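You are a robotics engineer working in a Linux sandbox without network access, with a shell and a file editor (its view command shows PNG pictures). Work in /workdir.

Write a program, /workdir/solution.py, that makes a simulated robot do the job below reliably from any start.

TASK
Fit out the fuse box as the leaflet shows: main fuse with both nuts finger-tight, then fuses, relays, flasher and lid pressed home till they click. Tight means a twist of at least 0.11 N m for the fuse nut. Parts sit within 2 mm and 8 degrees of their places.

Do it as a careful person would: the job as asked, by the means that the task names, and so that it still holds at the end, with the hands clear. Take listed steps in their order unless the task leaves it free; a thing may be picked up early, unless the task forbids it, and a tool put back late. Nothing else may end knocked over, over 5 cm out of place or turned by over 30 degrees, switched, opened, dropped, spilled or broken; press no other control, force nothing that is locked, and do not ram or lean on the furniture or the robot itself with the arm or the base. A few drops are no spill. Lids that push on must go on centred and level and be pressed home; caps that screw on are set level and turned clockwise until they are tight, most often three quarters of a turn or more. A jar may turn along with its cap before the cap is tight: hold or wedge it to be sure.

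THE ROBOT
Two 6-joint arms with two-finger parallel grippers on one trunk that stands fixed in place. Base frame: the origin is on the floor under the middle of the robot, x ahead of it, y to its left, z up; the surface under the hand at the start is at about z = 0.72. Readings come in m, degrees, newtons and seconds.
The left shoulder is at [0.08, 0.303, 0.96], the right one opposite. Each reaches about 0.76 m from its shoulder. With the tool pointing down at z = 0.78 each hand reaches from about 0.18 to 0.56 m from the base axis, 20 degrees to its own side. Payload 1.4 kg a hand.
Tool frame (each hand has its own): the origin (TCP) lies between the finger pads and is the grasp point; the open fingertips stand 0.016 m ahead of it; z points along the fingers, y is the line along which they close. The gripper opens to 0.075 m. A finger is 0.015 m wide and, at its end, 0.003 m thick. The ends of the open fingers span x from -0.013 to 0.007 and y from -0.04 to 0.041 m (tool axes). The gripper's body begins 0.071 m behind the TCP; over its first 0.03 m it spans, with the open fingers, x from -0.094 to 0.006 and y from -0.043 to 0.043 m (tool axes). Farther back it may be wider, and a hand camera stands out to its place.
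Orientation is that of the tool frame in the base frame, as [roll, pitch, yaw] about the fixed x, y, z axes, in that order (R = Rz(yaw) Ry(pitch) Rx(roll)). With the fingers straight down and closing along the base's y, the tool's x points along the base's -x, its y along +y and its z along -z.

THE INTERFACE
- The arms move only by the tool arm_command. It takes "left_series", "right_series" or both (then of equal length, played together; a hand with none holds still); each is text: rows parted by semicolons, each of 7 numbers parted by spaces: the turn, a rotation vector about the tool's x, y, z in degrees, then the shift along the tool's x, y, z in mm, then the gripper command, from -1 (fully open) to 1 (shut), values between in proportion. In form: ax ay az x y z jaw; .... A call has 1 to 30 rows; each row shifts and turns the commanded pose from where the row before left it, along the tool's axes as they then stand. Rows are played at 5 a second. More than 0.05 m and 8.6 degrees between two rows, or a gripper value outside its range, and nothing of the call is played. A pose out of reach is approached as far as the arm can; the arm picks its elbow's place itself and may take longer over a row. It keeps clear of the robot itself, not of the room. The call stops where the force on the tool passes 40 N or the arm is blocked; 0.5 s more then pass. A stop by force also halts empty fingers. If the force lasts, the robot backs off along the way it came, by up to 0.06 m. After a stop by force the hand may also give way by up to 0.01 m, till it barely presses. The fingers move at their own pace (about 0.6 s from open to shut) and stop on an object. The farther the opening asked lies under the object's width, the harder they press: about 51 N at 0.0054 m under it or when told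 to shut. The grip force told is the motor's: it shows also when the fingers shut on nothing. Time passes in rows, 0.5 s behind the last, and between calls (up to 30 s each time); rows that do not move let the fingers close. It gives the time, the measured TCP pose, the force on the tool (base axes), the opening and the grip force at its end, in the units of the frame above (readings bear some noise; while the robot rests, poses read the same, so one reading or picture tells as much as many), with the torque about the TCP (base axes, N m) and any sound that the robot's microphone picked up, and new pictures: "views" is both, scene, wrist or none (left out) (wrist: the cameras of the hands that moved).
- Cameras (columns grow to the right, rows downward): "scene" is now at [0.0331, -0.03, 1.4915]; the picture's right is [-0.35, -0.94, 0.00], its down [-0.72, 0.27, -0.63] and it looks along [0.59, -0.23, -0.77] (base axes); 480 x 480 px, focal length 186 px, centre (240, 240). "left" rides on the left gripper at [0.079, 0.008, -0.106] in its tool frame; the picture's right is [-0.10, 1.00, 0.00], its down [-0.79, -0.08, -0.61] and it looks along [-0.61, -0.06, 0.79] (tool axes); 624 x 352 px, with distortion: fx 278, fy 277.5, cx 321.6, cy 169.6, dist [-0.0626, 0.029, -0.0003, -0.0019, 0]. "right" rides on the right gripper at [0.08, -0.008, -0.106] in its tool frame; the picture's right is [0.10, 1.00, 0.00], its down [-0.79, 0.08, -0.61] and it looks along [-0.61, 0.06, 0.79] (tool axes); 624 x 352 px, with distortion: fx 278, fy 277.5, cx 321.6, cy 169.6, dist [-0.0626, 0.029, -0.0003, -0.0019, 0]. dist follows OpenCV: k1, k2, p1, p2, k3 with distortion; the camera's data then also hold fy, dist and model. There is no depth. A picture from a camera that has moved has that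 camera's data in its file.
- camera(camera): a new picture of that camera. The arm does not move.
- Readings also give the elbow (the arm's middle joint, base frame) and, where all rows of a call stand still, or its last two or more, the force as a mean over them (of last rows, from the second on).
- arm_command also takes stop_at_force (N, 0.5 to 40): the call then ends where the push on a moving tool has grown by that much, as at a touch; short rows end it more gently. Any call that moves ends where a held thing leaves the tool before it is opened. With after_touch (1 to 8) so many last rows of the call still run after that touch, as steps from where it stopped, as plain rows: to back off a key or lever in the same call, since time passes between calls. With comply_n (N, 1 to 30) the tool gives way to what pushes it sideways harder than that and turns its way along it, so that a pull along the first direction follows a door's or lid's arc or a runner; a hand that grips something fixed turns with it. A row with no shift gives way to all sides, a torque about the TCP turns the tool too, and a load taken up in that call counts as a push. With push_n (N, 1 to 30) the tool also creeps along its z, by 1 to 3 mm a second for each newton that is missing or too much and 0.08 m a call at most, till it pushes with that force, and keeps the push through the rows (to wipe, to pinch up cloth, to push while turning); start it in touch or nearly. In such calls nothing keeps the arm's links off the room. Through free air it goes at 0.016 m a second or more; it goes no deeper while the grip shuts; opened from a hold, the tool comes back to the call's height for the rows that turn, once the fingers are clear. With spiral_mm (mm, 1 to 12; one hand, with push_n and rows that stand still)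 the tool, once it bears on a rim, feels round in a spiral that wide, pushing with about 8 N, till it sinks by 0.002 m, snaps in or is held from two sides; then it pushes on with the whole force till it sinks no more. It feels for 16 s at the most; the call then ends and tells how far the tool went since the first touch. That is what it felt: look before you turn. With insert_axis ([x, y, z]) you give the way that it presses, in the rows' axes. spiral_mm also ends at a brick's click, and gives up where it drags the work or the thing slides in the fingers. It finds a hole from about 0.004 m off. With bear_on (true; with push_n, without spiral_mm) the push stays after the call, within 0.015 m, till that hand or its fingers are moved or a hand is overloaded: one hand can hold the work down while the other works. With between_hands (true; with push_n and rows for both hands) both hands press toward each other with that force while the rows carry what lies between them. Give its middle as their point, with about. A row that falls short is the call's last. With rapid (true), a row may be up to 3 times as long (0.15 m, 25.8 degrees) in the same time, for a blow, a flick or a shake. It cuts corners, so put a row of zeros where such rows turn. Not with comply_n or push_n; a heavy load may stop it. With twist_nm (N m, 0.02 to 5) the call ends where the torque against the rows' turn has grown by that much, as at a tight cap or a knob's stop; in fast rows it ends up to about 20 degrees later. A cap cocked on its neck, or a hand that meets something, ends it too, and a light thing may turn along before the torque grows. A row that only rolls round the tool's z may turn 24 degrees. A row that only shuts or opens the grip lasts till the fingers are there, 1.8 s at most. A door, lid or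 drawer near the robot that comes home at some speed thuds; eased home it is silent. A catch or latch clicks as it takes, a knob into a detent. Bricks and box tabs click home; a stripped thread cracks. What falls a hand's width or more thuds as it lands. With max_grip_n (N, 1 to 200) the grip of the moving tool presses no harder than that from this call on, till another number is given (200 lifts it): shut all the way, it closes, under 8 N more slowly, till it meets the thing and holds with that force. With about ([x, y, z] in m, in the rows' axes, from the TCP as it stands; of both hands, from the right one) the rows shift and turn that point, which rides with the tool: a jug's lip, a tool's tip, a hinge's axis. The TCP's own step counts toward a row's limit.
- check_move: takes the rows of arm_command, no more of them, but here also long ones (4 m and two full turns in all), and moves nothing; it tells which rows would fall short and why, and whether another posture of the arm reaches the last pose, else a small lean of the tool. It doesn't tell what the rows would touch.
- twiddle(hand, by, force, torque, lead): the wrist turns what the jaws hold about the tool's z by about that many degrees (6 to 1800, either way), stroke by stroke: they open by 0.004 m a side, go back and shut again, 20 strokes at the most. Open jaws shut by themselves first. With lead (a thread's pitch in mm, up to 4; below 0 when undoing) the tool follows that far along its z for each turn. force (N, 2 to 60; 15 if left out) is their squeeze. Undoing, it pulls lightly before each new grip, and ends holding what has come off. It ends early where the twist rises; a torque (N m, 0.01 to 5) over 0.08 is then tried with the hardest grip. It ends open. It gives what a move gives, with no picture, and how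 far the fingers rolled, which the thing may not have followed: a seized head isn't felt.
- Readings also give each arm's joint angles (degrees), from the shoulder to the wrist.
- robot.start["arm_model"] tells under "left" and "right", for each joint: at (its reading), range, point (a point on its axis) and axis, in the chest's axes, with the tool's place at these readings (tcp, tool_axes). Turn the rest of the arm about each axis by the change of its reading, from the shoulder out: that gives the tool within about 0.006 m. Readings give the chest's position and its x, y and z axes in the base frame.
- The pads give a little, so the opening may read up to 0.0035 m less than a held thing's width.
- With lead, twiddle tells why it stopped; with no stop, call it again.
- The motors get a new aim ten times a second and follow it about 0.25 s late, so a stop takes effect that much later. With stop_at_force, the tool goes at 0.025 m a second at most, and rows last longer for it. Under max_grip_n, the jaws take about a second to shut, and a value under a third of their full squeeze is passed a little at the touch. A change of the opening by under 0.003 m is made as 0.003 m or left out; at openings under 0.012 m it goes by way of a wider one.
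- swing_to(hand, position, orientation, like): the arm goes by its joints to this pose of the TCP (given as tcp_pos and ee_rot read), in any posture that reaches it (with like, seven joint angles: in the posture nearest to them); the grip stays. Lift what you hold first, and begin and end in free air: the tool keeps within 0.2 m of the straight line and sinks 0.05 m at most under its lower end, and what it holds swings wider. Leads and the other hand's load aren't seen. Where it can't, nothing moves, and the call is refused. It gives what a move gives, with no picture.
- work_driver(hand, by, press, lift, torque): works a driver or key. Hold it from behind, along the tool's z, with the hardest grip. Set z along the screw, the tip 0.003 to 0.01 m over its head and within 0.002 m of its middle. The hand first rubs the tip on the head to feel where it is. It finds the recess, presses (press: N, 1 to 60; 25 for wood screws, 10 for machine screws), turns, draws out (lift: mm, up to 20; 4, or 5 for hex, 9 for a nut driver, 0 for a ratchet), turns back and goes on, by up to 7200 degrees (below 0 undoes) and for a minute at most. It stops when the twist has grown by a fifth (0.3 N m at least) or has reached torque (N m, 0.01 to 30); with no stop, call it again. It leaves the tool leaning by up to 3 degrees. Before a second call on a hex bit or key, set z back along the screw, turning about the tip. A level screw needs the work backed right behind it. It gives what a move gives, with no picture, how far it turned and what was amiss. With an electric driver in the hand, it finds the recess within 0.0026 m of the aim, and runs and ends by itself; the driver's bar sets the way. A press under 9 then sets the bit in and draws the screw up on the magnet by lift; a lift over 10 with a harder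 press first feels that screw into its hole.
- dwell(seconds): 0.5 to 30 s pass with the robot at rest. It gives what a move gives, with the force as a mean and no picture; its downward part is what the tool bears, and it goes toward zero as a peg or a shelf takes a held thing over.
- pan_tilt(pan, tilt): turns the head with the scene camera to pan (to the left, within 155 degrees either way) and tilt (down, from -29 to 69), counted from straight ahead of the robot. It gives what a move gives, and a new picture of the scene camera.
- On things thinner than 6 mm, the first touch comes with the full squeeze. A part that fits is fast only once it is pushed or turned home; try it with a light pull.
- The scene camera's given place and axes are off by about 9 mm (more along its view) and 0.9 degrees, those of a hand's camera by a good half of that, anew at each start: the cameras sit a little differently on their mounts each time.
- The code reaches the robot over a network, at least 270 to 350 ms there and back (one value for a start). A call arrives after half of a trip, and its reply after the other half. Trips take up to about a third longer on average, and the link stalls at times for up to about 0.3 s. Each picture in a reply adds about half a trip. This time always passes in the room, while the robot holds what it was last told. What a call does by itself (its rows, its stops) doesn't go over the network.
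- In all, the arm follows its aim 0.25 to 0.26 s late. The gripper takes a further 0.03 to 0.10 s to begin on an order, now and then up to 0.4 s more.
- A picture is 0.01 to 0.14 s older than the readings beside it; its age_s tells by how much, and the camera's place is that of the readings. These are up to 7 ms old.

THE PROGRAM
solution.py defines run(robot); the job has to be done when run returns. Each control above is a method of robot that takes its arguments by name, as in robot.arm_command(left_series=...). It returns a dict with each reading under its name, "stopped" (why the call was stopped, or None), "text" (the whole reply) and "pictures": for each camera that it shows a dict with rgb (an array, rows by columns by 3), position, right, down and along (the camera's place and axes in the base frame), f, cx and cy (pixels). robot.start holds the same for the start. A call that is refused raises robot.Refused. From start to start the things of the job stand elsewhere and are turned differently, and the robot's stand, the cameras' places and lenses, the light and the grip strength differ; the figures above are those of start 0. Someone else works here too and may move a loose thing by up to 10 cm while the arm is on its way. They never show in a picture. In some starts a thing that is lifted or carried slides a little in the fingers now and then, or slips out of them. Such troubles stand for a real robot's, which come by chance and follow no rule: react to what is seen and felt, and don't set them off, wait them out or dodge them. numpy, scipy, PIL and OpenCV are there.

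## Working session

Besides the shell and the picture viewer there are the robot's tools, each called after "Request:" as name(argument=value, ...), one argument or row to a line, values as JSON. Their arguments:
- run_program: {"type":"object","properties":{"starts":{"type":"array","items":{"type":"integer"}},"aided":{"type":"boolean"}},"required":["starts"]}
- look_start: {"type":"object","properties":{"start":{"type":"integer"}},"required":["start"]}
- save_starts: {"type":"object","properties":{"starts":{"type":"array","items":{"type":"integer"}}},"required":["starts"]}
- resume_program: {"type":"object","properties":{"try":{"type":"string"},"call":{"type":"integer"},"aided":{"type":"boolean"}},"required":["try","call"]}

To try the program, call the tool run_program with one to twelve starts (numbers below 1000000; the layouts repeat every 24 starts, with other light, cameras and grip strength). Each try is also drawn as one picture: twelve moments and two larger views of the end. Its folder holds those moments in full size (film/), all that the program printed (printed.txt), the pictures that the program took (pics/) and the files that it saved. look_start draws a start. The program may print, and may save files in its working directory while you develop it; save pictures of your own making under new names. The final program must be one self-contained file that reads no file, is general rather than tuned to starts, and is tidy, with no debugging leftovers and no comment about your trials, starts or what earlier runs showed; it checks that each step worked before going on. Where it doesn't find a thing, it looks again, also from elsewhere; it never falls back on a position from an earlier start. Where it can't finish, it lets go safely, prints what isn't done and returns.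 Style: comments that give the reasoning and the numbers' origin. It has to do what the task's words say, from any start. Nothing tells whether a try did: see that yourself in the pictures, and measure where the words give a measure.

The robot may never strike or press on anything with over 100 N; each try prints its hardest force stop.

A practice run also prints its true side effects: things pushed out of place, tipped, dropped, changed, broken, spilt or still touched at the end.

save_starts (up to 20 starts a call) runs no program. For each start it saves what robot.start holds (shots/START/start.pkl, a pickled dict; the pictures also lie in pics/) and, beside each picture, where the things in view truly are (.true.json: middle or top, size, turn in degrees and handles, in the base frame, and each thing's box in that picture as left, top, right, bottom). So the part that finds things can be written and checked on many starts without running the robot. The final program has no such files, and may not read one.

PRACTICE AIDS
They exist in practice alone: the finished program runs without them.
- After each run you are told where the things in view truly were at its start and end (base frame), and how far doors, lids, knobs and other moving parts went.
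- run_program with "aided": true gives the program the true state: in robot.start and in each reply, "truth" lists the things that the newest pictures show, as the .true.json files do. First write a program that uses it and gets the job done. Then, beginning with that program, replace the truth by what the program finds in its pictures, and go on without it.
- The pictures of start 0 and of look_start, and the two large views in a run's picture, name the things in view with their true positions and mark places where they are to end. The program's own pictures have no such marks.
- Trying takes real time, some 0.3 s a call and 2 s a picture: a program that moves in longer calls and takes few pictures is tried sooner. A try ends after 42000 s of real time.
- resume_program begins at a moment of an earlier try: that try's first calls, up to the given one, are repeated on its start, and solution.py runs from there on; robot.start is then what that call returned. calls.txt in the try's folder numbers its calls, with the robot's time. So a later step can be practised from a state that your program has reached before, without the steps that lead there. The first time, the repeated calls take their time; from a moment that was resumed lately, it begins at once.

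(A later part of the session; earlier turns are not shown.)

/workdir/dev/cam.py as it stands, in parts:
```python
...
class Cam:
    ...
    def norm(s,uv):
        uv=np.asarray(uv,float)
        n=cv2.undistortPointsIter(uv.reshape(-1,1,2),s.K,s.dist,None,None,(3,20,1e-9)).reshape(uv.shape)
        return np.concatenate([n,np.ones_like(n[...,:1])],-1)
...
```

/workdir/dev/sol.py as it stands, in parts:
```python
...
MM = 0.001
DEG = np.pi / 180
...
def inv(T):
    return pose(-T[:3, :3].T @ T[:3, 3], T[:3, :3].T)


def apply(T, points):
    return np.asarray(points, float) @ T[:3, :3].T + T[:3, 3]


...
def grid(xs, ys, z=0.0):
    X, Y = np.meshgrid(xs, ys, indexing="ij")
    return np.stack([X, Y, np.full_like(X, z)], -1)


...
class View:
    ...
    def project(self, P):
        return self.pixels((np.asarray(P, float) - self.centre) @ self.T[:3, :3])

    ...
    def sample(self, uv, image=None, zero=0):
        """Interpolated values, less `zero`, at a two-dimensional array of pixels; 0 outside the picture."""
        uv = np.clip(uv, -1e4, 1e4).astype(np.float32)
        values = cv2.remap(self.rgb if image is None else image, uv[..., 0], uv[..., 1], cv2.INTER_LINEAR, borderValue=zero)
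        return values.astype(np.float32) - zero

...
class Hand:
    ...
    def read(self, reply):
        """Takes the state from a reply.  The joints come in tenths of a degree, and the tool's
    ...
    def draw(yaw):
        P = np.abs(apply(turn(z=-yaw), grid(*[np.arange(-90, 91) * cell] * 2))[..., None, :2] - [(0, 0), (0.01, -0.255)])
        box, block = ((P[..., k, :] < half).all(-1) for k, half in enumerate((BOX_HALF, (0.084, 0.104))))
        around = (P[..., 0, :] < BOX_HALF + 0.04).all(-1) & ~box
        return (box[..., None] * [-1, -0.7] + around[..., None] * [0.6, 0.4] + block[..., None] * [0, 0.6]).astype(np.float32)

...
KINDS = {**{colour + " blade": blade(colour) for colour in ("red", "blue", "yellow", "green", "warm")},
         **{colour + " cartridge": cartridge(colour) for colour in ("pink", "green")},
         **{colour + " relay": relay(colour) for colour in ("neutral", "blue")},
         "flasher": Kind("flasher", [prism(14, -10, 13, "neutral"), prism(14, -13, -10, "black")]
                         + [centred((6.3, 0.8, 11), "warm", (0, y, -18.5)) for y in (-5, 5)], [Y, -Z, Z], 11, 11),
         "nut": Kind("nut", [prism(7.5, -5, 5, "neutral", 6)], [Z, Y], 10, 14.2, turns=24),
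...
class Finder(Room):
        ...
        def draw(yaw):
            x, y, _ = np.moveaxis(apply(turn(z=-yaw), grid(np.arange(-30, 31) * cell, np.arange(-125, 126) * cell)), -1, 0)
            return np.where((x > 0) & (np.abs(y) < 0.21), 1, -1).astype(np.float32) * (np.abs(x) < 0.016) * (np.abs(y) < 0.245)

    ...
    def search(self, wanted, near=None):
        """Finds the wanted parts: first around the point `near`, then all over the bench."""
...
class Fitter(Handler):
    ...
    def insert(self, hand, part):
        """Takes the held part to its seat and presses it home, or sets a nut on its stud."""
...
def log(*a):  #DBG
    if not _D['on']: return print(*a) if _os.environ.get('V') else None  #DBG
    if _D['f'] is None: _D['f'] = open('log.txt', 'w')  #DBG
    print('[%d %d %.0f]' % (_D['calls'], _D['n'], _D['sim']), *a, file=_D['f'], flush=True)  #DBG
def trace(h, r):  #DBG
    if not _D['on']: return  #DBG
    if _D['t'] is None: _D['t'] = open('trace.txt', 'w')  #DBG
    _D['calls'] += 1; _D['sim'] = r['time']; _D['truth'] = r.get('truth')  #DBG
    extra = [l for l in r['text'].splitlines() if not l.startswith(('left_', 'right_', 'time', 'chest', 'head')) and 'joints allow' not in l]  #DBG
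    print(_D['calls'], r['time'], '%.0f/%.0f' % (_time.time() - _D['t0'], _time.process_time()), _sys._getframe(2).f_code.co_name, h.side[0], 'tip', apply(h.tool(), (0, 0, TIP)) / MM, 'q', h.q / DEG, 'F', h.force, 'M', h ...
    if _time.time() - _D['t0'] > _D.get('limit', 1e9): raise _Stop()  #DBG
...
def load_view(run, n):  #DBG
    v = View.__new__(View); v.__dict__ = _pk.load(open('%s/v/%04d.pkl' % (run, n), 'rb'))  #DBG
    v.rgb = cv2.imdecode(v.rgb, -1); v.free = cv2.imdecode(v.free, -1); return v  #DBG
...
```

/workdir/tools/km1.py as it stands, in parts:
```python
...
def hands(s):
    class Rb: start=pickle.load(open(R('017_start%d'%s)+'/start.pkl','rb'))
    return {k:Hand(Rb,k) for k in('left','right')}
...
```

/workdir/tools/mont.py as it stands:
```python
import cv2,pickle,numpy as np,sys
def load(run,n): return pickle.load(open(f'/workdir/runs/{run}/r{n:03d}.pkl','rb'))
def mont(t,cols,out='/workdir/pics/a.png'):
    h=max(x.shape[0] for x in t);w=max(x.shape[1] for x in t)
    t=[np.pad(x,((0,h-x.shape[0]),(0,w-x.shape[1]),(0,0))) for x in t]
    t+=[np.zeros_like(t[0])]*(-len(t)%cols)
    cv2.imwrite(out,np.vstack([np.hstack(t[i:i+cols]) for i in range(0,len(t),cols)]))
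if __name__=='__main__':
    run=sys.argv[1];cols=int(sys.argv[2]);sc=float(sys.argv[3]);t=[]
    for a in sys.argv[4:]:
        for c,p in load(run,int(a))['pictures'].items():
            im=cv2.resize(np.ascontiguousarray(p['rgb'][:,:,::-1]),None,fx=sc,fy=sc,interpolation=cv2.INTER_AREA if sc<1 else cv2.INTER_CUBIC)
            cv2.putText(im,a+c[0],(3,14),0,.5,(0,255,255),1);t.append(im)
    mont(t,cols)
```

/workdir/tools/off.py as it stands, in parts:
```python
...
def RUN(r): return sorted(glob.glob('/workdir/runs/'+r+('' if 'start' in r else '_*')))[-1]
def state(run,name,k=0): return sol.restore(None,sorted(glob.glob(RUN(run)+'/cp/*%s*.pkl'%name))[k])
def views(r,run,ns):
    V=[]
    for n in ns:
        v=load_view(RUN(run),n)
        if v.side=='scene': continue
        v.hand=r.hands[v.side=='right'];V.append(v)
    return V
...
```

Request:
resume_program(
  try="033_start16",
  call=394,
  aided=true,
)

```text
start 16: the program ran to its end; ended at 1082 s after 48 calls; force stops 0; side effects: none; picture: runs/034_start16/film.png
truly, at the start (base frame, m): main fuse middle [0.53, 0.153, 0.726], turned -71.0 degrees; ten amp fuse middle [0.379, -0.106, 0.722], turned 24.0 degrees; fifteen amp fuse middle [0.238, -0.396, 0.722], turned 1.0 degrees; twenty amp fuse middle [0.376, -0.152, 0.722], turned 73.0 degrees; ten amp fuse middle [0.621, -0.393, 0.722], turned -115.0 degrees; thirty amp fuse middle [0.494, -0.071, 0.726], turned 63.0 degrees; fifteen amp fuse middle [0.707, -0.488, 0.722], turned -125.0 degrees; five amp fuse middle [0.6, -0.34, 0.722], turned -142.0 degrees; twenty amp fuse middle [0.351, -0.266, 0.722], turned 45.0 degrees; horn relay middle [0.643, -0.495, 0.734], turned 9.0 degrees; fan relay middle [0.619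, -0.556, 0.734], turned -134.0 degrees; pump relay middle [0.255, -0.273, 0.734], turned 126.0 degrees; flasher unit middle [0.458, -0.645, 0.734], turned -120.0 degrees; cartridge fuse middle [0.298, -0.541, 0.726], turned -82.0 degrees; cartridge fuse middle [0.204, -0.358, 0.726], turned 138.0 degrees; fuse nut middle [0.346, -0.191, 0.725], turned 33.0 degrees
truly, at the end (base frame, m): main fuse middle [0.492, 0.174, 0.726], turned -145.0 degrees; ten amp fuse middle [0.379, -0.106, 0.722], turned 24.0 degrees; twenty amp fuse middle [0.376, -0.152, 0.722], turned 73.0 degrees; ten amp fuse middle [0.621, -0.393, 0.722], turned -115.0 degrees; thirty amp fuse middle [0.494, -0.071, 0.726], turned 63.0 degrees; fifteen amp fuse middle [0.707, -0.488, 0.722], turned -125.0 degrees; twenty amp fuse middle [0.351, -0.266, 0.722], turned 45.0 degrees; horn relay middle [0.643, -0.495, 0.734], turned 9.0 degrees; fan relay middle [0.619, -0.556, 0.734], turned -134.0 degrees; pump relay middle [0.255, -0.273, 0.734], turned 126.0 degrees; flasher unit middle [0.528, -0.28, 0.756], turned -105.0 degrees; cartridge fuse middle [0.298, -0.541, 0.726], turned -82.0 degrees; fuse nut middle [0.346, -0.191, 0.725], turned 33.0 degrees; fuse nut middle [0.631, -0.271, 0.725], turned 73.0 degrees; fuse box lid middle [0.504, -0.201, 0.772], turned 76.0 degrees; fuse block middle [0.45, -0.45, 0.728], turned -105.0 degrees
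```

```bash
cd /workdir && grep "TRUTH\| at " runs/034_start16/log.txt | sed -E 's/ +/ /g' | cut -c1-150
```

```text
[1 0 999] TRUTH above [([0.502, -0.201, 0.779], 75.0, 1, [0.748, 0.811])] [ 1.2 0.32 -1.66]
[11 8 1016] at [4.23 2.2 7.22] [-0.32 -0.69 -0.31] [-0.84 -0.35 -1.05] 
[12 8 1018] TRUTH down 7.2 [([0.509, -0.199, 0.78], 75.0, 2, [0.748, 0.812])] [-1.27 -0.17 -1.26]
[20 14 1032] at [-2.08 -1.45 3.14] [-0.09 -0.94 -0.29] [-0.25 0.44 -1.34] 
[21 14 1034] TRUTH down 3.1 [([0.502, -0.201, 0.776], 75.0, 2, [0.744, 0.808])] [ 0.3 0.12 -1.59]
[23 14 1038] TRUTH press 5 [([0.502, -0.201, 0.775], 75.0, 2, [0.743, 0.807])] [-1.46 -0.53 5.1 ]
[25 15 1041] at [-2.21 -1.47 2.61] [-0.18 -0.87 -0.31] [-0.1 -0.02 2.83] 
[27 15 1045] TRUTH press 12 [([0.502, -0.201, 0.775], 75.0, 2, [0.743, 0.807])] [-0.49 0.88 16.08]
[29 16 1048] at [-2.19 -1.41 2.43] [-0.16 -0.89 -0.3 ] [-0.17 0.55 6.47] 
[31 16 1051] TRUTH released [([0.504, -0.201, 0.773], 76.0, 0, [0.743, 0.802])] [-0.28 0.28 0.12]
[34 16 1056] TRUTH away [([0.504, -0.201, 0.773], 76.0, 0, [0.743, 0.802])] [1.14 0.24 0.5 ]
[39 16 1067] TRUTH finger 0 0 10 [([0.504, -0.201, 0.773], 76.0, 0, [0.743, 0.802])] [-0.17 -0.16 4.5 ]
[42 16 1072] TRUTH finger 0 0 20 [([0.504, -0.201, 0.772], 76.0, 0, [0.742, 0.801])] heard: snap [ 1.24 -0.16 18.73]
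[45 16 1078] TRUTH finger 0 0 30 [([0.504, -0.201, 0.772], 76.0, 0, [0.742, 0.801])] heard: snap [-0.36 -0.3 26.83]
```

```bash
cd /workdir && python3 - <<'E'
import sys;sys.path.insert(0,'tools')
from off import *
ims=[]
for run in ('033_start19','033_start12','033_start23'):
    r=state(run,'found'); c=[]
    for n in range(3,160):
        try: v=load_view(RUN(run),n)
        except: break
        if v.side=='scene': continue
        for corner in ((-68,95,-8),(-68,-95,-8)):
            P=apply(r.box,np.array(corner)*MM); e=apply(inv(r.box),v.centre)-np.array(corner)*MM; uv=v.project(P)
            if (P-v.centre)@v.T[:3,2]>0 and 60<uv[0]<560 and 50<uv[1]<300 and v.free[int(uv[1]),int(uv[0])] and e[0]<0:
                c.append((e@e/-e[0],n,uv))
    c.sort(key=lambda x:x[0])
    for _,n,uv in c[:2]:
        v=load_view(RUN(run),n); x,y=uv.astype(int)
        ims.append(cv2.resize((255*(v.rgb[y-50:y+50,x-60:x+60,::-1]/255.)**0.6).astype(np.uint8),(420,350),interpolation=cv2.INTER_CUBIC))
mont(ims,3)
E
```

```text
(no output)
```

View /workdir/pics/a.png

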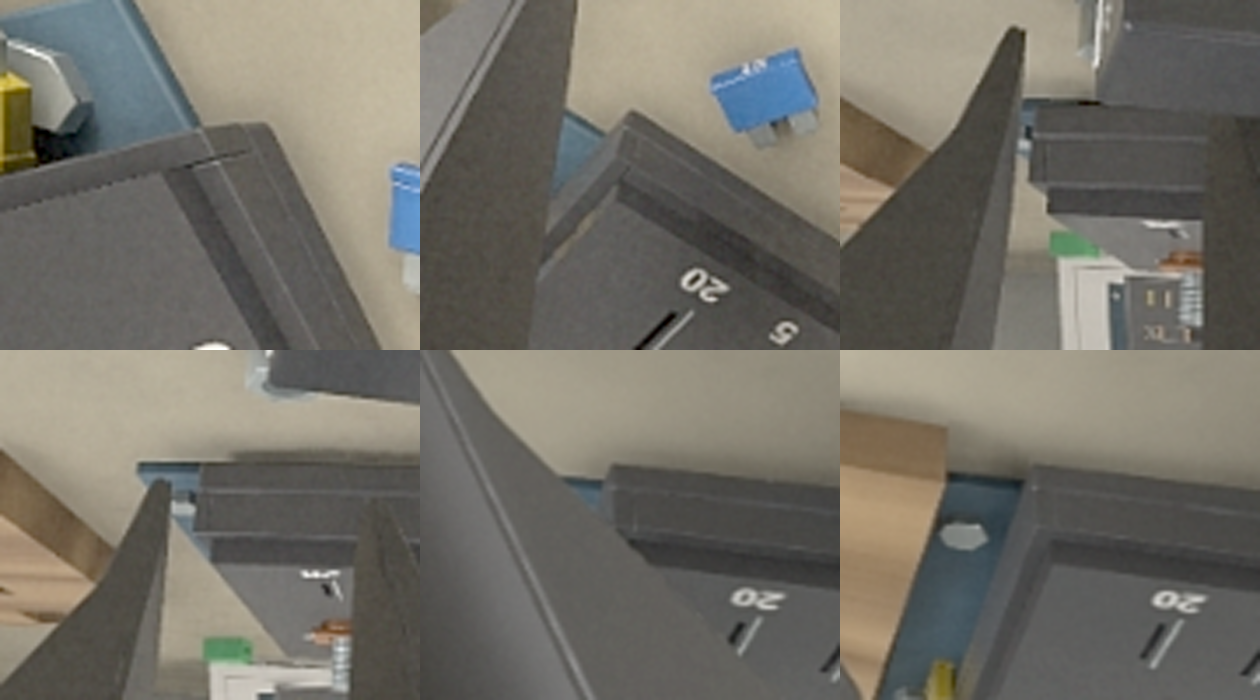

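```bash
cd /workdir
awk '/above left nut/{p=1} p' runs/033_start12/log.txt | grep -v " box " | sed -E 's/ +/ /g; s/\[ /[/g' | cut -c1-150 | head -24; python3 - <<'E'
import sys;sys.path.insert(0,'tools')
from off import *
r=state('033_start19','found')
acc=[]
V=views(r,'033_start19',range(3,60))
# profile across the front and the left side at z=-6
for name,pts in (('front',grid(np.arange(-85,-60,.25)*MM,np.arange(-80,80,2)*MM,-6*MM)),('left',grid(np.arange(-50,50,2)*MM,np.arange(88,113,.25)*MM,-6*MM).transpose(1,0,2))):
    for v in V:
        e=apply(inv(r.box),v.centre)
        if (name=='front' and e[0]>-0.06) or (name=='left' and 0<e[1]<0.085):
            uv=v.project(apply(r.box,pts)); f=v.sample(uv,v.free).min(0)>0.9
            if f.sum()>15 and e[2]<0.25:
                p=v.sample(uv)[:,f].mean(1); g=np.linalg.norm(np.diff(p,axis=0),axis=1); print(name,(e/MM).round(),pts[g.argmax(),0,int(name=='left')]/MM,end='; ')
E
```

```text
[252 115 600] checkpoint above left nut
[256 118 606] settled 2 [0.23 -0.14 -0.02]
[258 119 609] at [-0.13 0.26 14.48] [-0.09 0.1 0.25] [0.65 0.08 1.29] 
[259 119 612] pressed 3.0 [-0.76 -0.1 4.02]
[261 120 614] at [0.1 0.45 14.51] [-0. 0.08 0.24] [0.23 0.23 1.51] 
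[262 120 617] pressed 3.0 [-0.59 -0.52 4.66]
[264 121 620] at [0.45 0.85 14.4 ] [0.12 0.09 0.33] [-0.49 0.07 1.54] 
[265 121 623] pressed 5.0 [-2.07 -1.04 6.76]
[267 122 625] at [0.55 0.88 14.51] [0.15 0.04 0.28] [-0.24 0.4 2.18] 
[268 123 626] held right 1.40 [-0.32 0.02 -0.04] [0.02 1. -0.03]
[269 124 627] at [0.7 0.96 14.79] [-0.74 0.5 0.28] [0.07 -0.07 1.4 ] 
[269 124 627] gauge -0.6 [0.51 0.21 15.12]
[275 129 636] settled 4 [0.27 -0.59 0.17]
[277 130 640] at [0.18 0.54 10.71] [-0.43 0.05 0.09] [0.75 -0.38 -0.58] 
[278 130 643] pressed 3.0 [-0.07 0.2 3.44]
[280 131 645] at [0.94 0.59 7.66] [-0.4 -0.07 0.03] [-0.91 0.31 0.97] 
[282 132 649] stroke 0 110 [18.27 75.78 31.61 53.97 56.55 -54.05] [31.75 74.61 34.14 51.56 125.67 55.91]
[291 132 668] settled 7 [-1.01 -0.72 -1.25]
[298 139 680] settled 6 [0.28 -0.65 -0.6 ]
[300 139 686] turn 5 0.0121 0.04 [-1.1 -0.2 3.3] 
[301 139 690] turn 65 0.0121 0.70 [1.3 -0.8 0.4] 
[301 139 690] stroke 120 110 [18.27 75.81 31.64 53.91 56.55 -54.05] [31.75 74.64 34.17 51.49 125.67 55.91]
[302 139 692] TROUBLE out of the right arm's reach
[302 139 692] checkpoint trouble
front [  57. -138.  203.] -72.0; front [  -4. -224.  206.] -69.5; front [-34. -76. 248.] -72.25; front [ -50. -210.  220.] -73.5; front [ 36. 156. 214.] -76.25; front [-16. 207. 228.] -69.0; front [   5. -265.  231.] -72.5; front [ 138. -181.  149.] -74.75; front [  89. -129.  187.] -71.75; left [-117.   78.  231.] 96.5; left [-29.  43. 199.] 112.0; 
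```

```bash
cd /workdir && for d in runs/033*; do echo -n "$(basename $d | cut -c5-): "; grep -E " held |PICK|MEET|gauge|RESULT|TROUBLE" $d/log.txt | python3 -c "
import sys,re
o=[]
for l in sys.stdin:
    n=l.split()[1]
    if 'PICK' in l: o.append('\n  '+re.search('PICK (.*?) (left|right) \[',l).group(1).replace(' fuse of slot ','#'))
    elif 'held' in l and 'TROUBLE' not in l:
        v=[float(x) for x in re.findall(r'-?\d+\.\d*(?:e[-+]\d+)?',l.split('held')[1])]
        o.append('%s(%.1f,%.1f,%.0f)'%(n,v[1],v[3],v[5]))
    elif 'MEET' in l: o.append('M')
    elif 'gauge' in l: o.append('g'+l.split('gauge')[1].split()[0])
    else: o.append('OK' if 'RESULT' in l else 'TR')
print(' '.join(o))
"; done
```

```text
start10: 
  15 A#6 78(-0.5,-0.1,0) M 79(0.1,-0.0,1) 80(0.3,0.1,0) 81(-0.5,-0.3,-0) 82(-0.1,0.0,-0) g-1.2 105(5.2,0.5,-0) g1.4 113(0.2,-0.0,-2) g-0.1 125(1.1,0.1,0) g0.1 140(-0.6,-0.0,-1) g0.1 156(-2.2,-0.1,-0) g-0.6 166(1.3,0.0,0) g0.2 175(1.6,0.1,0) g0.5 189(-0.2,-0.0,-1) g-0.1 TR 
  15 A#6 197(-0.3,-0.1,1) M 198(0.0,-0.0,1) 199(-0.4,-0.2,0) 200(1.4,0.8,-0) 201(0.1,0.1,-0) g-3.2 OK 
  fan relay 224(-0.4,0.0,1) 
  fan relay 227(1.5,0.1,-0) M 228(-0.1,-0.0,1) 229(0.0,0.0,0) 230(1.2,0.7,9) 231(0.2,0.0,0) g-0.0 251(-0.5,-0.0,-0) g0.5 267(-0.0,-0.0,2) g0.4 283(-0.8,-0.1,-6) g0.1 299(2.7,0.2,3) g0.6 315(0.8,-0.4,-1) g1.0 327(-0.2,-0.6,-7) g-0.3 342(0.7,0.1,10) g-1.7 356(0.7,0.2,6) g2.5 TR TR TR TR TR TR 
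  lid 360(1.7,0.1,0) TR
start11: 
  horn relay 78(-0.4,0.0,-2) 
  horn relay 81(0.3,0.1,-0) M 82(0.1,0.1,-1) 83(0.8,0.5,6) 84(-1.3,-0.2,-2) 85(0.4,0.1,1) g-0.3 OK TR TR TR 
  10 A#4 148(0.2,-0.1,1) 
  10 A#4 151(0.3,0.1,1) M 152(-0.0,0.0,0) 153(-0.0,0.1,0) 154(0.5,0.6,-0) 155(-1.7,-0.2,-0) g1.7 OK 
  lid 176(0.9,0.1,-0) 177(-0.5,-0.0,-2) TR 
  lid 273(-0.0,0.1,0) 274(0.4,0.1,-1)
start12: 
  main fuse 78(0.9,0.1,5) 
  main fuse 81(-0.9,-0.1,3) 82(0.4,0.1,0) 98(-0.4,-0.0,-0) g-0.2 OK 
  left nut 114(0.4,0.0,2) 115(-0.4,-0.1,3) 123(-0.3,-0.0,1) g-0.6 TR TR TR 
  right nut 142(-1.1,-0.1,2) 
  right nut 145(-0.4,-0.0,3) 146(0.7,0.1,3) TR TR TR
start16: 
  40 A cartridge 85(-0.0,0.0,2) 
  40 A cartridge 88(0.6,0.0,0) M 89(0.2,0.0,1) 90(0.2,0.1,-0) 91(-0.9,-0.5,-0) 92(0.0,-0.0,1) g1.0 OK 
  flasher 110(0.3,0.1,1) 
  flasher 113(0.4,-0.1,0) M 114(-0.3,-0.0,0) 115(-0.2,-0.1,-1) 116(0.1,0.7,-3) 117(-0.0,-0.0,1) g0.9 OK 
  lid 131(-0.6,0.0,1) 
  lid 134(-0.4,-0.0,-0) 135(-0.2,0.0,-0) TR 
  lid TR 
  lid 187(0.6,0.1,-0) 188(0.1,0.1,-0) TR
start18: 
  10 A#1 175(-1.3,-0.1,9) 
  10 A#1 178(-1.2,-0.1,2) M 179(-0.1,0.0,0) 180(2.5,1.4,0) 181(-2.5,-1.8,-1) 182(1.0,0.1,-0) g-2.3 OK 
  30 A#5 TR 
  30 A#5 212(0.5,0.2,3) 
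  30 A#5 215(-0.1,0.0,1) M 216(-0.1,0.0,1) 217(4.8,2.4,0) 218(-2.8,-2.0,-1) 219(0.6,0.1,0) g-2.1 OK 
  15 A#6 241(-1.5,-0.2,4) 
  15 A#6 244(-0.5,-0.0,1) M 245(-0.1,0.0,0) 246(3.7,1.9,0) 247(-4.6,-3.2,-1) 248(0.1,-0.0,0) g-3.3 OK
start19: 
  20 A#8 128(4.7,0.5,0) 
  20 A#8 131(1.1,0.1,2) M 132(-3.5,-0.3,-3) 133(-0.7,-0.4,0) 134(0.1,0.1,-1) 135(0.2,-0.0,0) g-1.1 OK 
  flasher 165(0.1,-0.0,2) 
  flasher 168(0.6,0.1,0) M 169(0.5,0.1,1) 170(0.2,0.1,0) 171(0.3,-0.0,-1) 172(-1.7,-0.2,-4) g-2.0 192(0.5,0.1,-1) g-4.9 211(0.5,0.1,3) g6.4 OK 
  pump relay 230(1.0,0.1,-0) 
  pump relay 233(-0.1,0.1,-0) M 234(0.1,-0.0,1) 235(1.1,0.6,1) 236(0.1,0.1,1) 237(-0.1,0.0,1) g-1.1 OK 
  lid 263(1.5,0.3,0) 
  lid 266(0.8,0.1,-0) 267(-0.0,-0.0,-0)
start23: 
  10 A#4 79(4.0,0.4,2) TR 
  20 A#3 231(-1.1,-0.1,9) 
  20 A#3 234(0.7,0.1,1) M 235(-3.7,-0.4,-2) 236(-1.1,-0.6,0) 237(3.2,2.0,-0) 238(-3.5,-0.4,-0) g2.8 OK 
  40 A cartridge 270(2.8,0.3,5) 
  40 A cartridge 273(-0.3,-0.0,1) M 274(0.1,0.0,2) 275(0.1,0.1,-0) 276(-0.4,-0.0,-3) 277(-0.5,-0.0,0) g-1.5
start3: 
  main fuse 78(-0.2,0.1,4) 
  main fuse 81(0.8,0.1,5) 82(1.6,0.1,3) TR 
  main fuse 104(1.0,0.1,6) 105(1.6,0.1,3) 118(0.9,0.1,5) g-2.2 128(1.9,0.2,3) g6.6 145(-1.7,-0.2,-2) g7.0 162(0.5,-0.1,5) g1.6 179(-0.8,-0.3,3) g0.1 196(-0.1,-0.1,0) g-0.9 213(0.2,-0.1,-0) g0.0 230(0.1,-0.1,0) g0.5 TR TR TR TR TR 
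  left nut 234(-0.2,-0.1,1) TR 
  left nut 241(-1.9,-0.2,-1) 242(1.4,0.1,0) TR TR TR TR TR<string>:6: SyntaxWarning: invalid escape sequence '\['
<string>:6: SyntaxWarning: invalid escape sequence '\['
<string>:6: SyntaxWarning: invalid escape sequence '\['
<string>:6: SyntaxWarning: invalid escape sequence '\['
<string>:6: SyntaxWarning: invalid escape sequence '\['
<string>:6: SyntaxWarning: invalid escape sequence '\['
<string>:6: SyntaxWarning: invalid escape sequence '\['
<string>:6: SyntaxWarning: invalid escape sequence '\['
```

```bash
cd /workdir && cat tools/shots | head -20; awk '/MEET/{p++} p==1 || p==3' runs/033_start10/log.txt | grep " at \|MEET\|gauge\|TROUBLE" | sed -E 's/ +/ /g; s/\[ /[/g' | awk '/ at /{if(!n++)print; next} {n=0; if(!/gauge/)print}' | cut -c1-120; python3 - <<'E'
import sys;sys.path.insert(0,'tools')
from off import *
run=RUN('033_start10'); ims=[]
for n in (80,81,82,105,156,200,229,230,231,251,299,356):
    v=load_view(run,n); k,T,H=pickle.load(open(run+'/h/%04d.pkl'%n,'rb'))
    ims.append(draw(v,[(KINDS[k].shape,T)],size=70 if n<210 else 140,zoom=4 if n<210 else 2,text=str(n)))
mont(ims,4)
E
```

```text
#!/usr/bin/env python3
# shots RUN [first [last [cols]]]
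import sys,glob,cv2;sys.path.insert(0,'/workdir/tools');from mont import mont
r=sys.argv[1];run=sorted(glob.glob('/workdir/runs/'+r+('' if 'start' in r else '_*')))[-1]
F=sorted(glob.glob(run+'/s/*.jpg'));a=[int(x) for x in sys.argv[2:]]
print(len(F));F=F[a[0] if a else 0:a[1] if len(a)>1 and a[1] else None][:40]
mont([cv2.imread(f) for f in F],a[2] if len(a)>2 else 8)
[179 78 517] MEET [0.33 0.08 0.79] [-0.4 -0.37 -0.84] [0.11 0.76 -0.64] [0. 1. 0.] 10
[209 92 581] at [0.71 -3.77 7.67] [-0.4 0. -0.02] [0.16 0.31 0.9 ] 
[221 102 601] at [-2.35 -1.64 6.51] [-0.49 0.46 -0.27] [-0.52 -0.04 1.75] 
[235 110 625] at [-1.74 -0.81 6.69] [-0.56 0.31 0.02] [-0.78 -0.36 2.15] 
[253 122 654] at [1.25 -0.76 6.67] [-0.21 0.06 0.24] [2.2 1.62 2.82] 
[274 137 691] at [-1.33 -0.08 6.29] [-0.02 0.37 -0.29] [-1.83 -1.1 1.87] 
[296 153 728] at [0.13 1.68 6.68] [-0.12 0.49 -0.11] [0.19 0.23 2.38] 
[312 163 755] at [-0.38 -1.5 6.54] [-0.02 0.51 -0.21] [0.67 0.4 0.92] 
[327 172 781] at [2.17 -0.15 6.38] [0.08 0.42 -0.12] [-0.42 -0.98 0.84] 
[347 186 817] at [-2.12 0.54 6.5 ] [0.14 0.47 -0.42] [-1.55 -0.64 1.42] 
[355 190 830] TROUBLE the 15 A fuse of slot 6 did not go in
[501 227 1120] MEET [0.4 -0.04 0.8 ] [-0.47 0.58 -0.66] [0.51 -0.43 -0.74] [0. 1. 0.] 48
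[536 238 1193] at [1.35 -4.01 11.02] [0.36 0.31 0.42] [-0.67 0.4 1.19] 
[548 248 1214] at [0.73 0.01 10.51] [0.12 0.37 0.24] [-1.82 1.23 1.33] 
[570 264 1251] at [1.1 -0.17 11.23] [0.24 0.45 -0.18] [-1.21 1.19 1.06] 
[590 278 1284] at [1.91 -0.21 11.25] [0.09 0.29 -0.02] [-0.86 0.73 -0.19] 
[619 296 1335] at [-0.38 -0.75 12.78] [-0.35 -0.36 -0.02] [-0.19 0.21 1.96] 
[641 312 1373] at [0.44 1.52 10.62] [-0.14 0.04 0.19] [-1.61 0.95 2.69] 
[659 324 1403] at [1.37 -4.5 12.08] [-0.04 -0.45 -0.43] [-0.53 0.25 2.13] 
[680 339 1438] at [3.59 -0.02 14.01] [-0.2 -0.38 -0.19] [-1.11 0.48 2.84] 
[697 350 1467] at [-2.95 -1.01 9.78] [0.17 0.41 0.21] [-1.15 0.03 1.75] 
[715 357 1501] TROUBLE the fan relay did not go in
[719 357 1508] TROUBLE there is no place for the fan relay
[722 357 1512] TROUBLE there is no place for the fan relay
[725 357 1516] TROUBLE there is no place for the fan relay
[728 357 1520] TROUBLE there is no place for the fan relay
[731 357 1525] TROUBLE there is no place for the fan relay
[753 360 1567] TROUBLE the lid is badly held
```

View /workdir/pics/a.png

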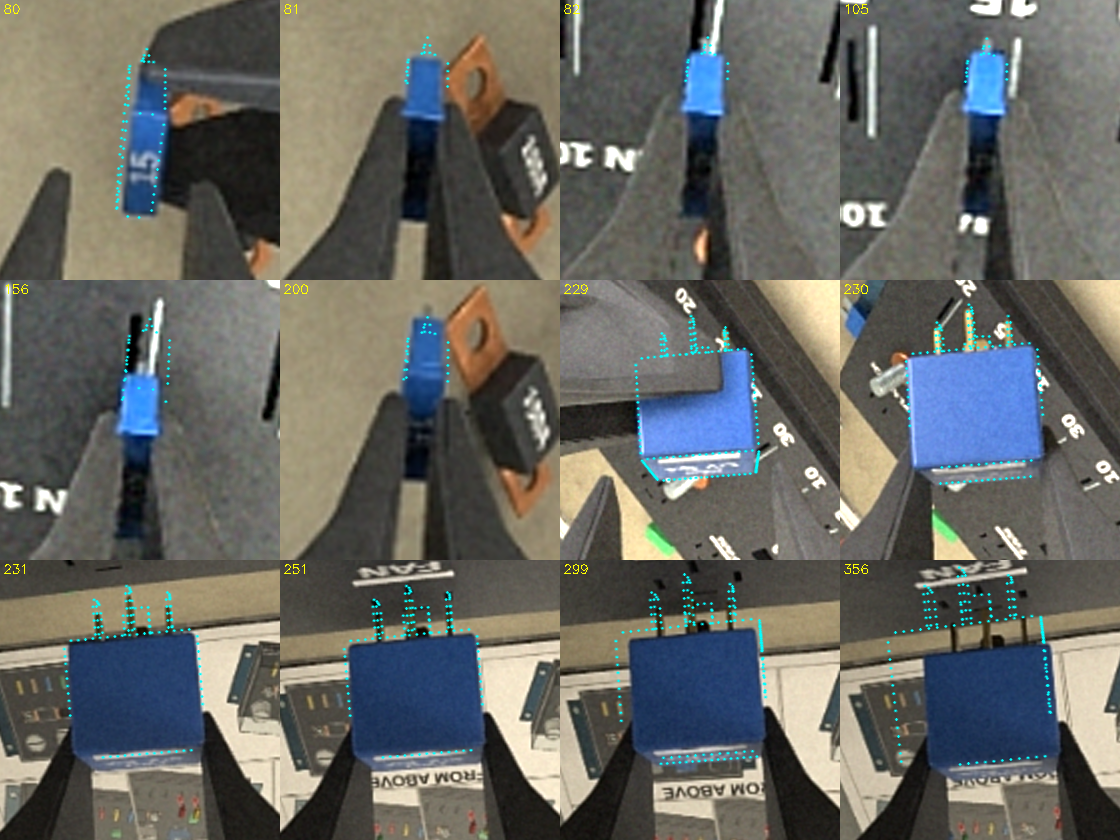

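```bash
cd /workdir && awk '{n=substr($1,2)+0} (n>=209 && n<=235) || (n>=536 && n<=556)' runs/033_start10/log.txt | sed -E 's/ +/ /g; s/\[ /[/g' | grep -v pressed | cut -c1-120 | sed -n '3,18p'; awk '($1>=216 && $1<=224) || ($1>=543 && $1<=552)' runs/033_start10/trace.txt | sed -E 's/ +/ /g; s/\[ /[/g' | cut -d' ' -f1,7-20
```

```text
[209 92 581] gauge -1.2 [-2.45 -0.11 17.54]
[211 93 584] box [0 1 4 5 7 8 9 10 11 12 13 14] [0.23 -0.66 0.34 0. 0.06 -0.12]
[212 94 586] box [0 1 4 5 7 8 9 10 11 12 13 14] [-0.49 -0.24 0.14 0.03 0.07 0.03]
[213 95 588] box [0 1 4 5 7 8 9 10 11 12 13 14] [-0.31 -0.22 -0.14 -0.04 0.08 -0.07]
[214 96 589] box [0 1 4 5 7 8 9 10 11 12 13 14] [-0.07 0.43 0.24 0.06 0.02 -0.01]
[215 97 591] box [0 1 4 5 7 8 9 10 11 12 13 14] [-0.98 -0.33 0.12 -0.11 0.03 -0.07]
[216 98 593] box [0 1 4 5 7 8 9 10 11 12 13 14] [-0.33 -0.07 0.36 0.04 0.05 0. ]
[217 99 594] box [0 1 4 5 7 8 9 10 11 12 13 14] [-0.1 -0.39 0.32 0.03 0.03 -0.07]
[218 100 596] box [0 1 4 5 7 8 9 10 11 12 13 14] [-0.02 -0.56 0.42 -0.06 0. -0.12]
[219 101 597] box [0 1 4 5 7 8 9 10 11 12 13 14] [-0.67 0.02 0.19 -0.05 -0.01 -0.04]
[219 101 597] settled 8 [0.73 0.38 0.07]
[221 102 601] box [0 1 4 5 7 8 9 10 11 12 13 14] [-0.04 -0.21 0.19 0.04 0. -0.01]
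[221 102 601] at [-2.35 -1.64 6.51] [-0.49 0.46 -0.27] [-0.52 -0.04 1.75] 
[224 103 607] box [0 1 4 5 7 8 9 10 11 12 13 14] [0.05 -0.57 0.1 0.05 0.03 -0.09]
[224 103 607] at [-2.28 -1.58 6.47] [-0.45 0.45 -0.26] [1.98 1.48 3.49] 
[227 104 612] box [0 1 4 5 7 8 9 10 11 12 13 14] [-0.35 -0.17 0.09 0.04 0.04 -0.02]
216 [448.13 -43.33 763.69] q [31.73 54.98 69.19 50.41 95.11 36.27] F [0.9 0.3 0.4]
217 [448.31 -43.61 763.63] q [31.69 54.98 69.2 50.4 95.11 36.3 ] F [-0.1 -0.4
218 [448.64 -43.57 763.91] q [31.7 54.96 69.17 50.38 95.19 36.31] F [1.7 0.2 -0.2]
219 [448.49 -42.72 763.97] q [31.78 54.95 69.18 50.31 95.15 36.29] F [1.8 2.4 -0.2]
220 [446.53 -44.6 762.03] q [31.72 55.02 69.51 50.4 95.15 36.28] F [1.2 0.3 4.3]
221 [446.53 -44.6 762.03] q [31.72 55.02 69.51 50.4 95.15 36.28] F [-0.52 -0.04 1.75]
222 [445.84 -45.04 760.73] q [31.73 55.12 69.64 50.34 95.19 36.3 ] F [-0.69 -1.08
223 [446.63 -44.85 761.92] q [31.67 54.99 69.6 50.32 95.1 36.3 ] F [1.4 0.2
224 [446.63 -44.85 761.92] q [31.67 54.99 69.6 50.32 95.1 36.3 ] F [1.98 1.48
543 [545.31 2.35 780.31] q [40.16 45.7 102.11 -23.19 117.8 18.7 ] F [-0.4 0.9
544 [546.43 3.23 780.6 ] q [40.03 45.73 102.03 -23.2 117.82 18.71] F [-1.5 1.8
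545 [549.2 1.16 778.99] q [39.99 46.49 101.1 -23.21 117.78 18.71] F [-0.9 -1.2 -0.7]
546 [549.49 1.06 779.79] q [39.99 46.41 101.13 -23.28 117.79 18.7 ] F [-0.4 0.4
547 [549.38 1.71 778.69] q [39.95 46.52 101.15 -23.27 117.8 18.7 ] F [-2.4 0.7
548 [549.42 1.72 778.7 ] q [39.94 46.52 101.14 -23.27 117.79 18.69] F [-1.82 1.23
549 [547.41 0.66 775.09] q [40.09 46.87 101.18 -23.29 117.61 18.9 ] F [-2.79 1.24
550 [548.8 0.55 778.28] q [40.08 46.6 101.1 -23.3 117.81 18.78] F [-0.1 -0.3 1.2]
551 [548.81 0.54 778.34] q [40.08 46.59 101.1 -23.29 117.81 18.78] F [-0.34 -0.16 1.72]
552 [545.17 -0.54 771.3 ] q [40.18 47.18 101.11 -22.99 117.12 19.11] F [-2.67 0.61
```

```bash
cd /workdir && cat > tools/dips.py <<'E'
import re,glob,sys,numpy as np
np.set_printoptions(precision=2,suppress=True,linewidth=200)
num=lambda s:np.array([float(x) for x in re.findall(r'-?\d+\.\d*(?:e[-+]\d+)?',s)])
for d in sorted(glob.glob('/workdir/runs/%s*'%sys.argv[1])):
    Tr={}
    for l in open(d+'/trace.txt'):
        m=re.search(r'^(\d+) .*tip \[(.*?)\] q \[(.*?)\]',l)
        if m: Tr[int(m.group(1))]=(num(m.group(2)),num(m.group(3)))
    L=open(d+'/log.txt').read().splitlines(); D=[]
    for i,l in enumerate(L[:-2]):
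        if 'settled' in l and ' at [' in L[i+2]:
            n=int(l[1:].split()[0]); a=num(L[i+2].split(' at ')[1])
            D.append(np.r_[Tr[n+1][1]-Tr[n][1],int(l.split()[4]),np.linalg.norm(num(l.split('settled')[1])[:2])])
    if D:
        D=np.array(D); print(d[-8:],len(D),'mean',D.mean(0),'sd',D.std(0)[:6],'j3>0.15: %d'%(abs(D[:,2])>.15).sum())
E
python3 tools/dips.py 033
```

```text
_start10 20 mean [ 0.04  0.23  0.02 -0.08  0.03  0.    7.1   0.44] sd [0.07 0.12 0.11 0.17 0.05 0.02] j3>0.15: 4
_start11 17 mean [-0.    0.15 -0.02  0.01 -0.   -0.    6.41  0.75] sd [0.04 0.21 0.05 0.08 0.04 0.03] j3>0.15: 1
_start12 5 mean [ 0.05  0.43  0.02 -0.14  0.01  0.    4.8   0.56] sd [0.03 0.24 0.04 0.19 0.06 0.01] j3>0.15: 0
_start16 12 mean [ 0.02  0.27 -0.02  0.04  0.02 -0.    3.83  0.52] sd [0.04 0.24 0.12 0.07 0.04 0.02] j3>0.15: 3
_start18 6 mean [-0.01  0.35 -0.04 -0.03  0.   -0.14  5.5   0.55] sd [0.09 0.16 0.08 0.1  0.05 0.1 ] j3>0.15: 1
_start19 13 mean [-0.    0.43 -0.51  0.13 -0.01 -0.    7.54  0.93] sd [0.09 0.15 0.28 0.17 0.02 0.05] j3>0.15: 12
_start23 4 mean [ 0.03  0.48  0.07  0.   -0.02 -0.01  6.25  0.54] sd [0.04 0.31 0.13 0.04 0.07 0.02] j3>0.15: 1
3_start3 10 mean [-0.05  0.18  0.1  -0.13  0.15 -0.01  8.6   9.37] sd [0.05 0.3  0.28 0.38 0.09 0.04] j3>0.15: 1
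```

```bash
cd /workdir && cat > tools/probes.py <<'E'
import re,glob,sys,numpy as np
num=lambda s:np.array([float(x) for x in re.findall(r'-?\d+\.\d*(?:e[-+]\d+)?',s)])
pat=sys.argv[2] if len(sys.argv)>2 else ''
for d in sorted(glob.glob('/workdir/runs/%s*'%sys.argv[1])):
    o=None;prev=''
    for l in open(d+'/log.txt'):
        if 'checkpoint above' in l: o=[d.split('start')[-1],l.split('above')[1].strip().replace(' fuse of slot ','#')]
        if o is None: continue
        if ' at [' in l:
            a=num(l.split(' at ')[1])
            if 'pressed' in prev: o.append('%.0fN:%.1f'%(num(prev.split('pressed')[1])[-1],a[2]))
            elif 'held' not in prev: o.append('| (%.1f,%.1f) %.1f'%tuple(a[:3]))
        if ' box' not in l: prev=l
        if 'RESULT' in l or 'TROUBLE' in l or 'stroke' in l:
            if re.search(pat,o[1]): print(' '.join(o)[:int(sys.argv[3]) if len(sys.argv)>3 else 230],'FAIL' if 'TROUBLE' in l else '')
            o=None
E
python3 tools/probes.py 033 '^(?!lid)' 200
```

```text
10 15 A#6 | (0.7,-3.8) 7.7 | (-2.4,-1.6) 6.5 8N:6.5 17N:6.5 | (-1.7,-0.8) 6.7 9N:6.6 16N:6.6 | (1.2,-0.8) 6.7 10N:6.6 17N:6.6 | (-1.3,-0.1) 6.3 10N:6.3 17N:6.2 | (0.1,1.7) 6.7 11N:6.7 16N:6.7 | (-0.4, FAIL
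10 15 A#6 | (1.1,-2.8) 9.7 | (-0.1,0.0) 7.4 7N:5.3 13N:0.1 
10 fan relay | (1.4,-4.0) 11.0 | (0.7,0.0) 10.5 8N:10.2 14N:10.1 | (1.1,-0.2) 11.2 8N:10.7 13N:10.6 | (1.9,-0.2) 11.2 9N:10.2 15N:9.8 23N:9.4 0N:10.2 | (-0.4,-0.8) 12.8 8N:12.7 16N:12.8 | (0.4,1.5) 10 FAIL
11 horn relay | (-1.1,-3.4) 11.3 | (-1.2,0.1) 8.2 6N:6.5 14N:4.7 21N:3.3 27N:0.3 
11 10 A#4 | (-0.8,-3.8) 4.8 | (0.1,-0.2) 6.8 7N:5.0 14N:3.2 23N:-0.2 
12 main fuse | (0.3,-0.8) 15.9 5N:15.9 5N:15.8 7N:15.9 | (-1.0,-0.5) 11.7 1N:2.8 4N:0.5 
12 left nut | (-0.1,0.3) 14.5 4N:14.5 5N:14.4 7N:14.5 | (0.2,0.5) 10.7 3N:7.7 
12 right nut | (-0.9,-0.4) 13.2 3N:7.7 
16 40 A cartridge | (-0.4,-3.5) 11.5 | (-0.7,-0.5) 10.7 6N:8.8 13N:5.6 22N:4.1 28N:-0.5 
16 flasher | (-1.3,-3.9) 10.1 | (-0.7,0.1) 10.2 6N:0.9 14N:0.9 17N:-0.6 
18 10 A#1 | (0.9,-5.6) 8.8 | (1.0,-0.2) 6.7 8N:5.4 17N:4.8 22N:0.2 
18 30 A#5 | (1.4,-5.3) 8.6 | (0.7,-0.3) 6.0 7N:4.7 13N:0.0 
18 15 A#6 | (1.3,-5.1) 9.8 | (0.5,-0.3) 6.1 8N:5.1 15N:3.4 22N:-0.4 
19 20 A#8 | (2.7,-2.7) 7.6 | (-2.9,-1.3) 4.9 7N:4.9 15N:4.8 23N:4.6 27N:-2.0 
19 flasher | (2.0,-2.3) 12.9 | (2.6,1.4) 11.5 8N:10.8 13N:16.1 | (8.1,4.5) 15.9 | (3.5,2.2) 12.9 4N:8.0 12N:5.4 22N:6.2 29N:5.3 32N:4.7 | (3.8,1.9) 4.6 | (0.4,0.2) 8.9 8N:10.0 11N:-1.6 
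19 pump relay | (1.1,-1.8) 12.1 | (1.6,0.9) 9.7 6N:6.4 14N:3.4 22N:2.3 26N:-0.8 
23 20 A#3 | (-0.8,-3.9) 3.7 | (-0.5,0.2) 5.3 7N:4.1 15N:3.9 22N:-1.4 
3 main fuse | (1.9,-0.1) 19.1 12N:18.9 12N:18.9 6N:2.5 FAIL
3 main fuse | (1.1,0.8) 19.0 11N:18.9 11N:18.6 10N:18.4 | (0.7,0.2) 18.8 8N:18.5 7N:18.5 10N:10.0 | (-0.0,-9.4) 9.3 8N:9.0 10N:8.4 10N:8.4 | (-0.1,-12.5) 14.6 8N:14.5 8N:14.4 11N:14.4 | (-0.2,-16.1) 1 FAIL
3 left nut | (0.1,-0.8) 7.3 4N:7.3 
```

```bash
cd /workdir && grep -n "above flasher" runs/033_start19/log.txt; n=$(grep "above flasher" runs/033_start19/log.txt | cut -d' ' -f1 | tr -d '['); awk -v n=$n '($1>=n+1 && $1<=n+34)' runs/033_start19/trace.txt | sed -E 's/ +/ /g; s/\[ /[/g; s/ \]/]/g' | cut -d' ' -f1,7-20; python3 - <<'E'
import sys;sys.path.insert(0,'tools')
from off import *
for s in (19,10,11,16,18,23,3,12):
    r=state('033_start%d'%s,'',-1)
    for h in r.hands[1:] if s not in (11,18) else r.hands[:1]: print(s,h.edge[1]/DEG,h.edge[-1]/DEG)
E
```

```text
278:[439 172 1077] checkpoint above flasher
440 [557.52 -156.05 782.98] q [16.83 59.72 55.31 51.11 97.54 26.49] F [-1.4 -0.1 1.3]
441 [557.41 -155.72 782.97] q [16.87 59.72 55.31 51.11 97.56 26.51] F [-1.94 -0.3 0.07]
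442 [560.05 -150.79 782.35] q [17.34 60.39 54.2 51.1 97.61 26.46] F [-2.6 -1.3 0.7]
443 [564.2 -153.02 784.89] q [16.96 60.47 53.5 51.12 97.61 26.48] F [-4.6 -0.7 -0.4]
444 [564.66 -152.33 782.01] q [17.02 61.21 52.71 51.4 97.6 26.48] F [-5. -1.2 0.1]
445 [559.36 -153.22 777.33] q [17.1 61.21 53.72 51.41 97.61 26.49] F [-5.3 -1.4 -0.3]
446 [559.94 -153.65 776.1] q [17.03 61.78 52.89 51.9 97.61 26.52] F [-0.6 -1.1 2.1]
447 [559.95 -153.65 776.16] q [17.03 61.77 52.89 51.91 97.61 26.52] F [-1.54 -0.65 2.43]
448 [556.52 -149.74 776.77] q [17.52 60.14 55.94 49.93 97.63 27.21] F [-2.5 -0.3 0.3]
449 [556.75 -149.57 776.8] q [17.52 60.17 55.89 49.92 97.59 27.21] F [-3.64 -1.55 -0.53]
450 [559.25 -148.05 780.09] q [17.59 60.9 53.7 51.39 97.6 27.2] F [-2.7 -0.9 -0.4]
451 [557.86 -149.13 778.75] q [17.52 60.9 54. 51.4 97.56 27.18] F [-4.8 -2.3 -1.2]
452 [559.39 -149.91 779.77] q [17.38 60.9 53.79 51.39 97.57 27.2] F [-3.5 -0.8 -0.4]
453 [560.28 -149.37 781.21] q [17.42 60.88 53.5 51.52 97.61 27.21] F [-5. -2.2 -0.2]
454 [555.82 -149.87 777.61] q [17.53 60.88 54.28 51.58 97.62 27.21] F [-3.9 -1.4 -1.1]
455 [562.53 -148.18 783.62] q [17.48 60.91 52.91 51.61 97.62 27.11] F [0.7 -1.1 0.4]
456 [558.48 -149.84 777.83] q [17.43 61.21 53.6 51.58 97.6 27.19] F [-3.2 -0.8 -0.5]
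457 [559.15 -149.69 778.72] q [17.42 61.11 53.6 51.49 97.59 27.18] F [-3.8 -1.2 0.]
458 [556.84 -150.89 776.76] q [17.39 61.08 54.09 51.51 97.63 27.19] F [-2.7 0.5 0.]
459 [559.03 -149.34 776.45] q [17.47 61.48 53.39 51.49 97.61 27.21] F [-1.3 -1.9 0.9]
460 [559. -149.33 776.45] q [17.47 61.48 53.39 51.49 97.61 27.21] F [-2.71 -0.78 -0.38]
461 [559.21 -149.34 774.23] q [17.47 61.7 53.49 51.18 97.62 27.21] F [0.67 0.1 8.38]
462 [559.63 -149.6 775.74] q [17.43 61.51 53.51 51.21 97.63 27.18] F [-3. -2. 2.4]
463 [559.63 -149.6 775.74] q [17.43 61.51 53.51 51.21 97.63 27.18] F [-2.91 -1.21 2.77]
464 [558.4 -148.44 772.67] q [17.56 61.88 53.48 51.18 97.52 27.21] F [-0.87 -1.01 12.97]
465 [563.57 -147.51 778.35] q [17.52 62. 51.99 51.69 97.62 27.19] F [-5.5 -0.9 1.3]
466 [565.4 -146.92 779.98] q [17.51 62.02 51.61 51.7 97.61 27.21] F [-4.94 -1.59 -0.32]
467 [565.4 -146.92 779.98] q [17.51 62.02 51.61 51.7 97.61 27.21] F [-5. -1.9 -0.33]
468 [565.4 -146.92 779.98] q [17.51 62.02 51.61 51.7 97.61 27.21] F [-5.16 -1.51 -0.12]
469 [551.38 -150.58 779.05] q [17.42 60.77 54.08 52.99 97.4 28.51] F [-2.8 -0.7 0.]
470 [551.34 -150.13 779.2] q [17.48 60.73 54.13 52.93 97.4 28.48] F [-1.68 -0.41 -0.4]
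471 [558.42 -147.53 786.69] q [17.51 60.72 52.5 53.18 97.42 28.51] F [-4.5 -0.7 0.4]
472 [557.4 -147.27 787.11] q [17.58 60.71 52.4 53.5 97.42 28.5] F [-4.3 -1.2 0.]
473 [553.86 -147.41 780.72] q [17.68 60.59 54.08 52.38 97.41 28.54] F [-3.4 -0.7 -0.2]
19 [0.88 0.76 2.58 1.64 1.38 1.46] [0.16 3.17 1.08 1.78 1.3  0.85]
10 [0.53 2.   1.23 1.04 1.11 0.93] [0.25 1.81 0.94 1.86 1.39 0.8 ]
11 [0.3  0.92 1.2  1.13 1.26 0.99] [0.65 1.59 1.4  2.46 1.07 1.28]
16 [0.93 1.5  0.61 1.63 1.48 0.83] [0.51 3.2  1.53 1.5  0.83 0.85]
18 [0.58 1.91 0.11 2.18 0.6  2.4 ] [0.29 2.   1.45 2.68 2.02 0.11]
23 [0.78 1.66 0.73 1.07 1.16 1.05] [0.72 1.59 1.15 1.88 1.16 1.06]
3 [0.17 1.85 0.43 1.81 1.34 0.88] [0.69 1.39 2.6  0.74 0.87 1.14]
12 [0.4  1.12 1.21 1.97 1.31 1.08] [0.15 2.5  1.46 1.08 1.54 1.19]
```

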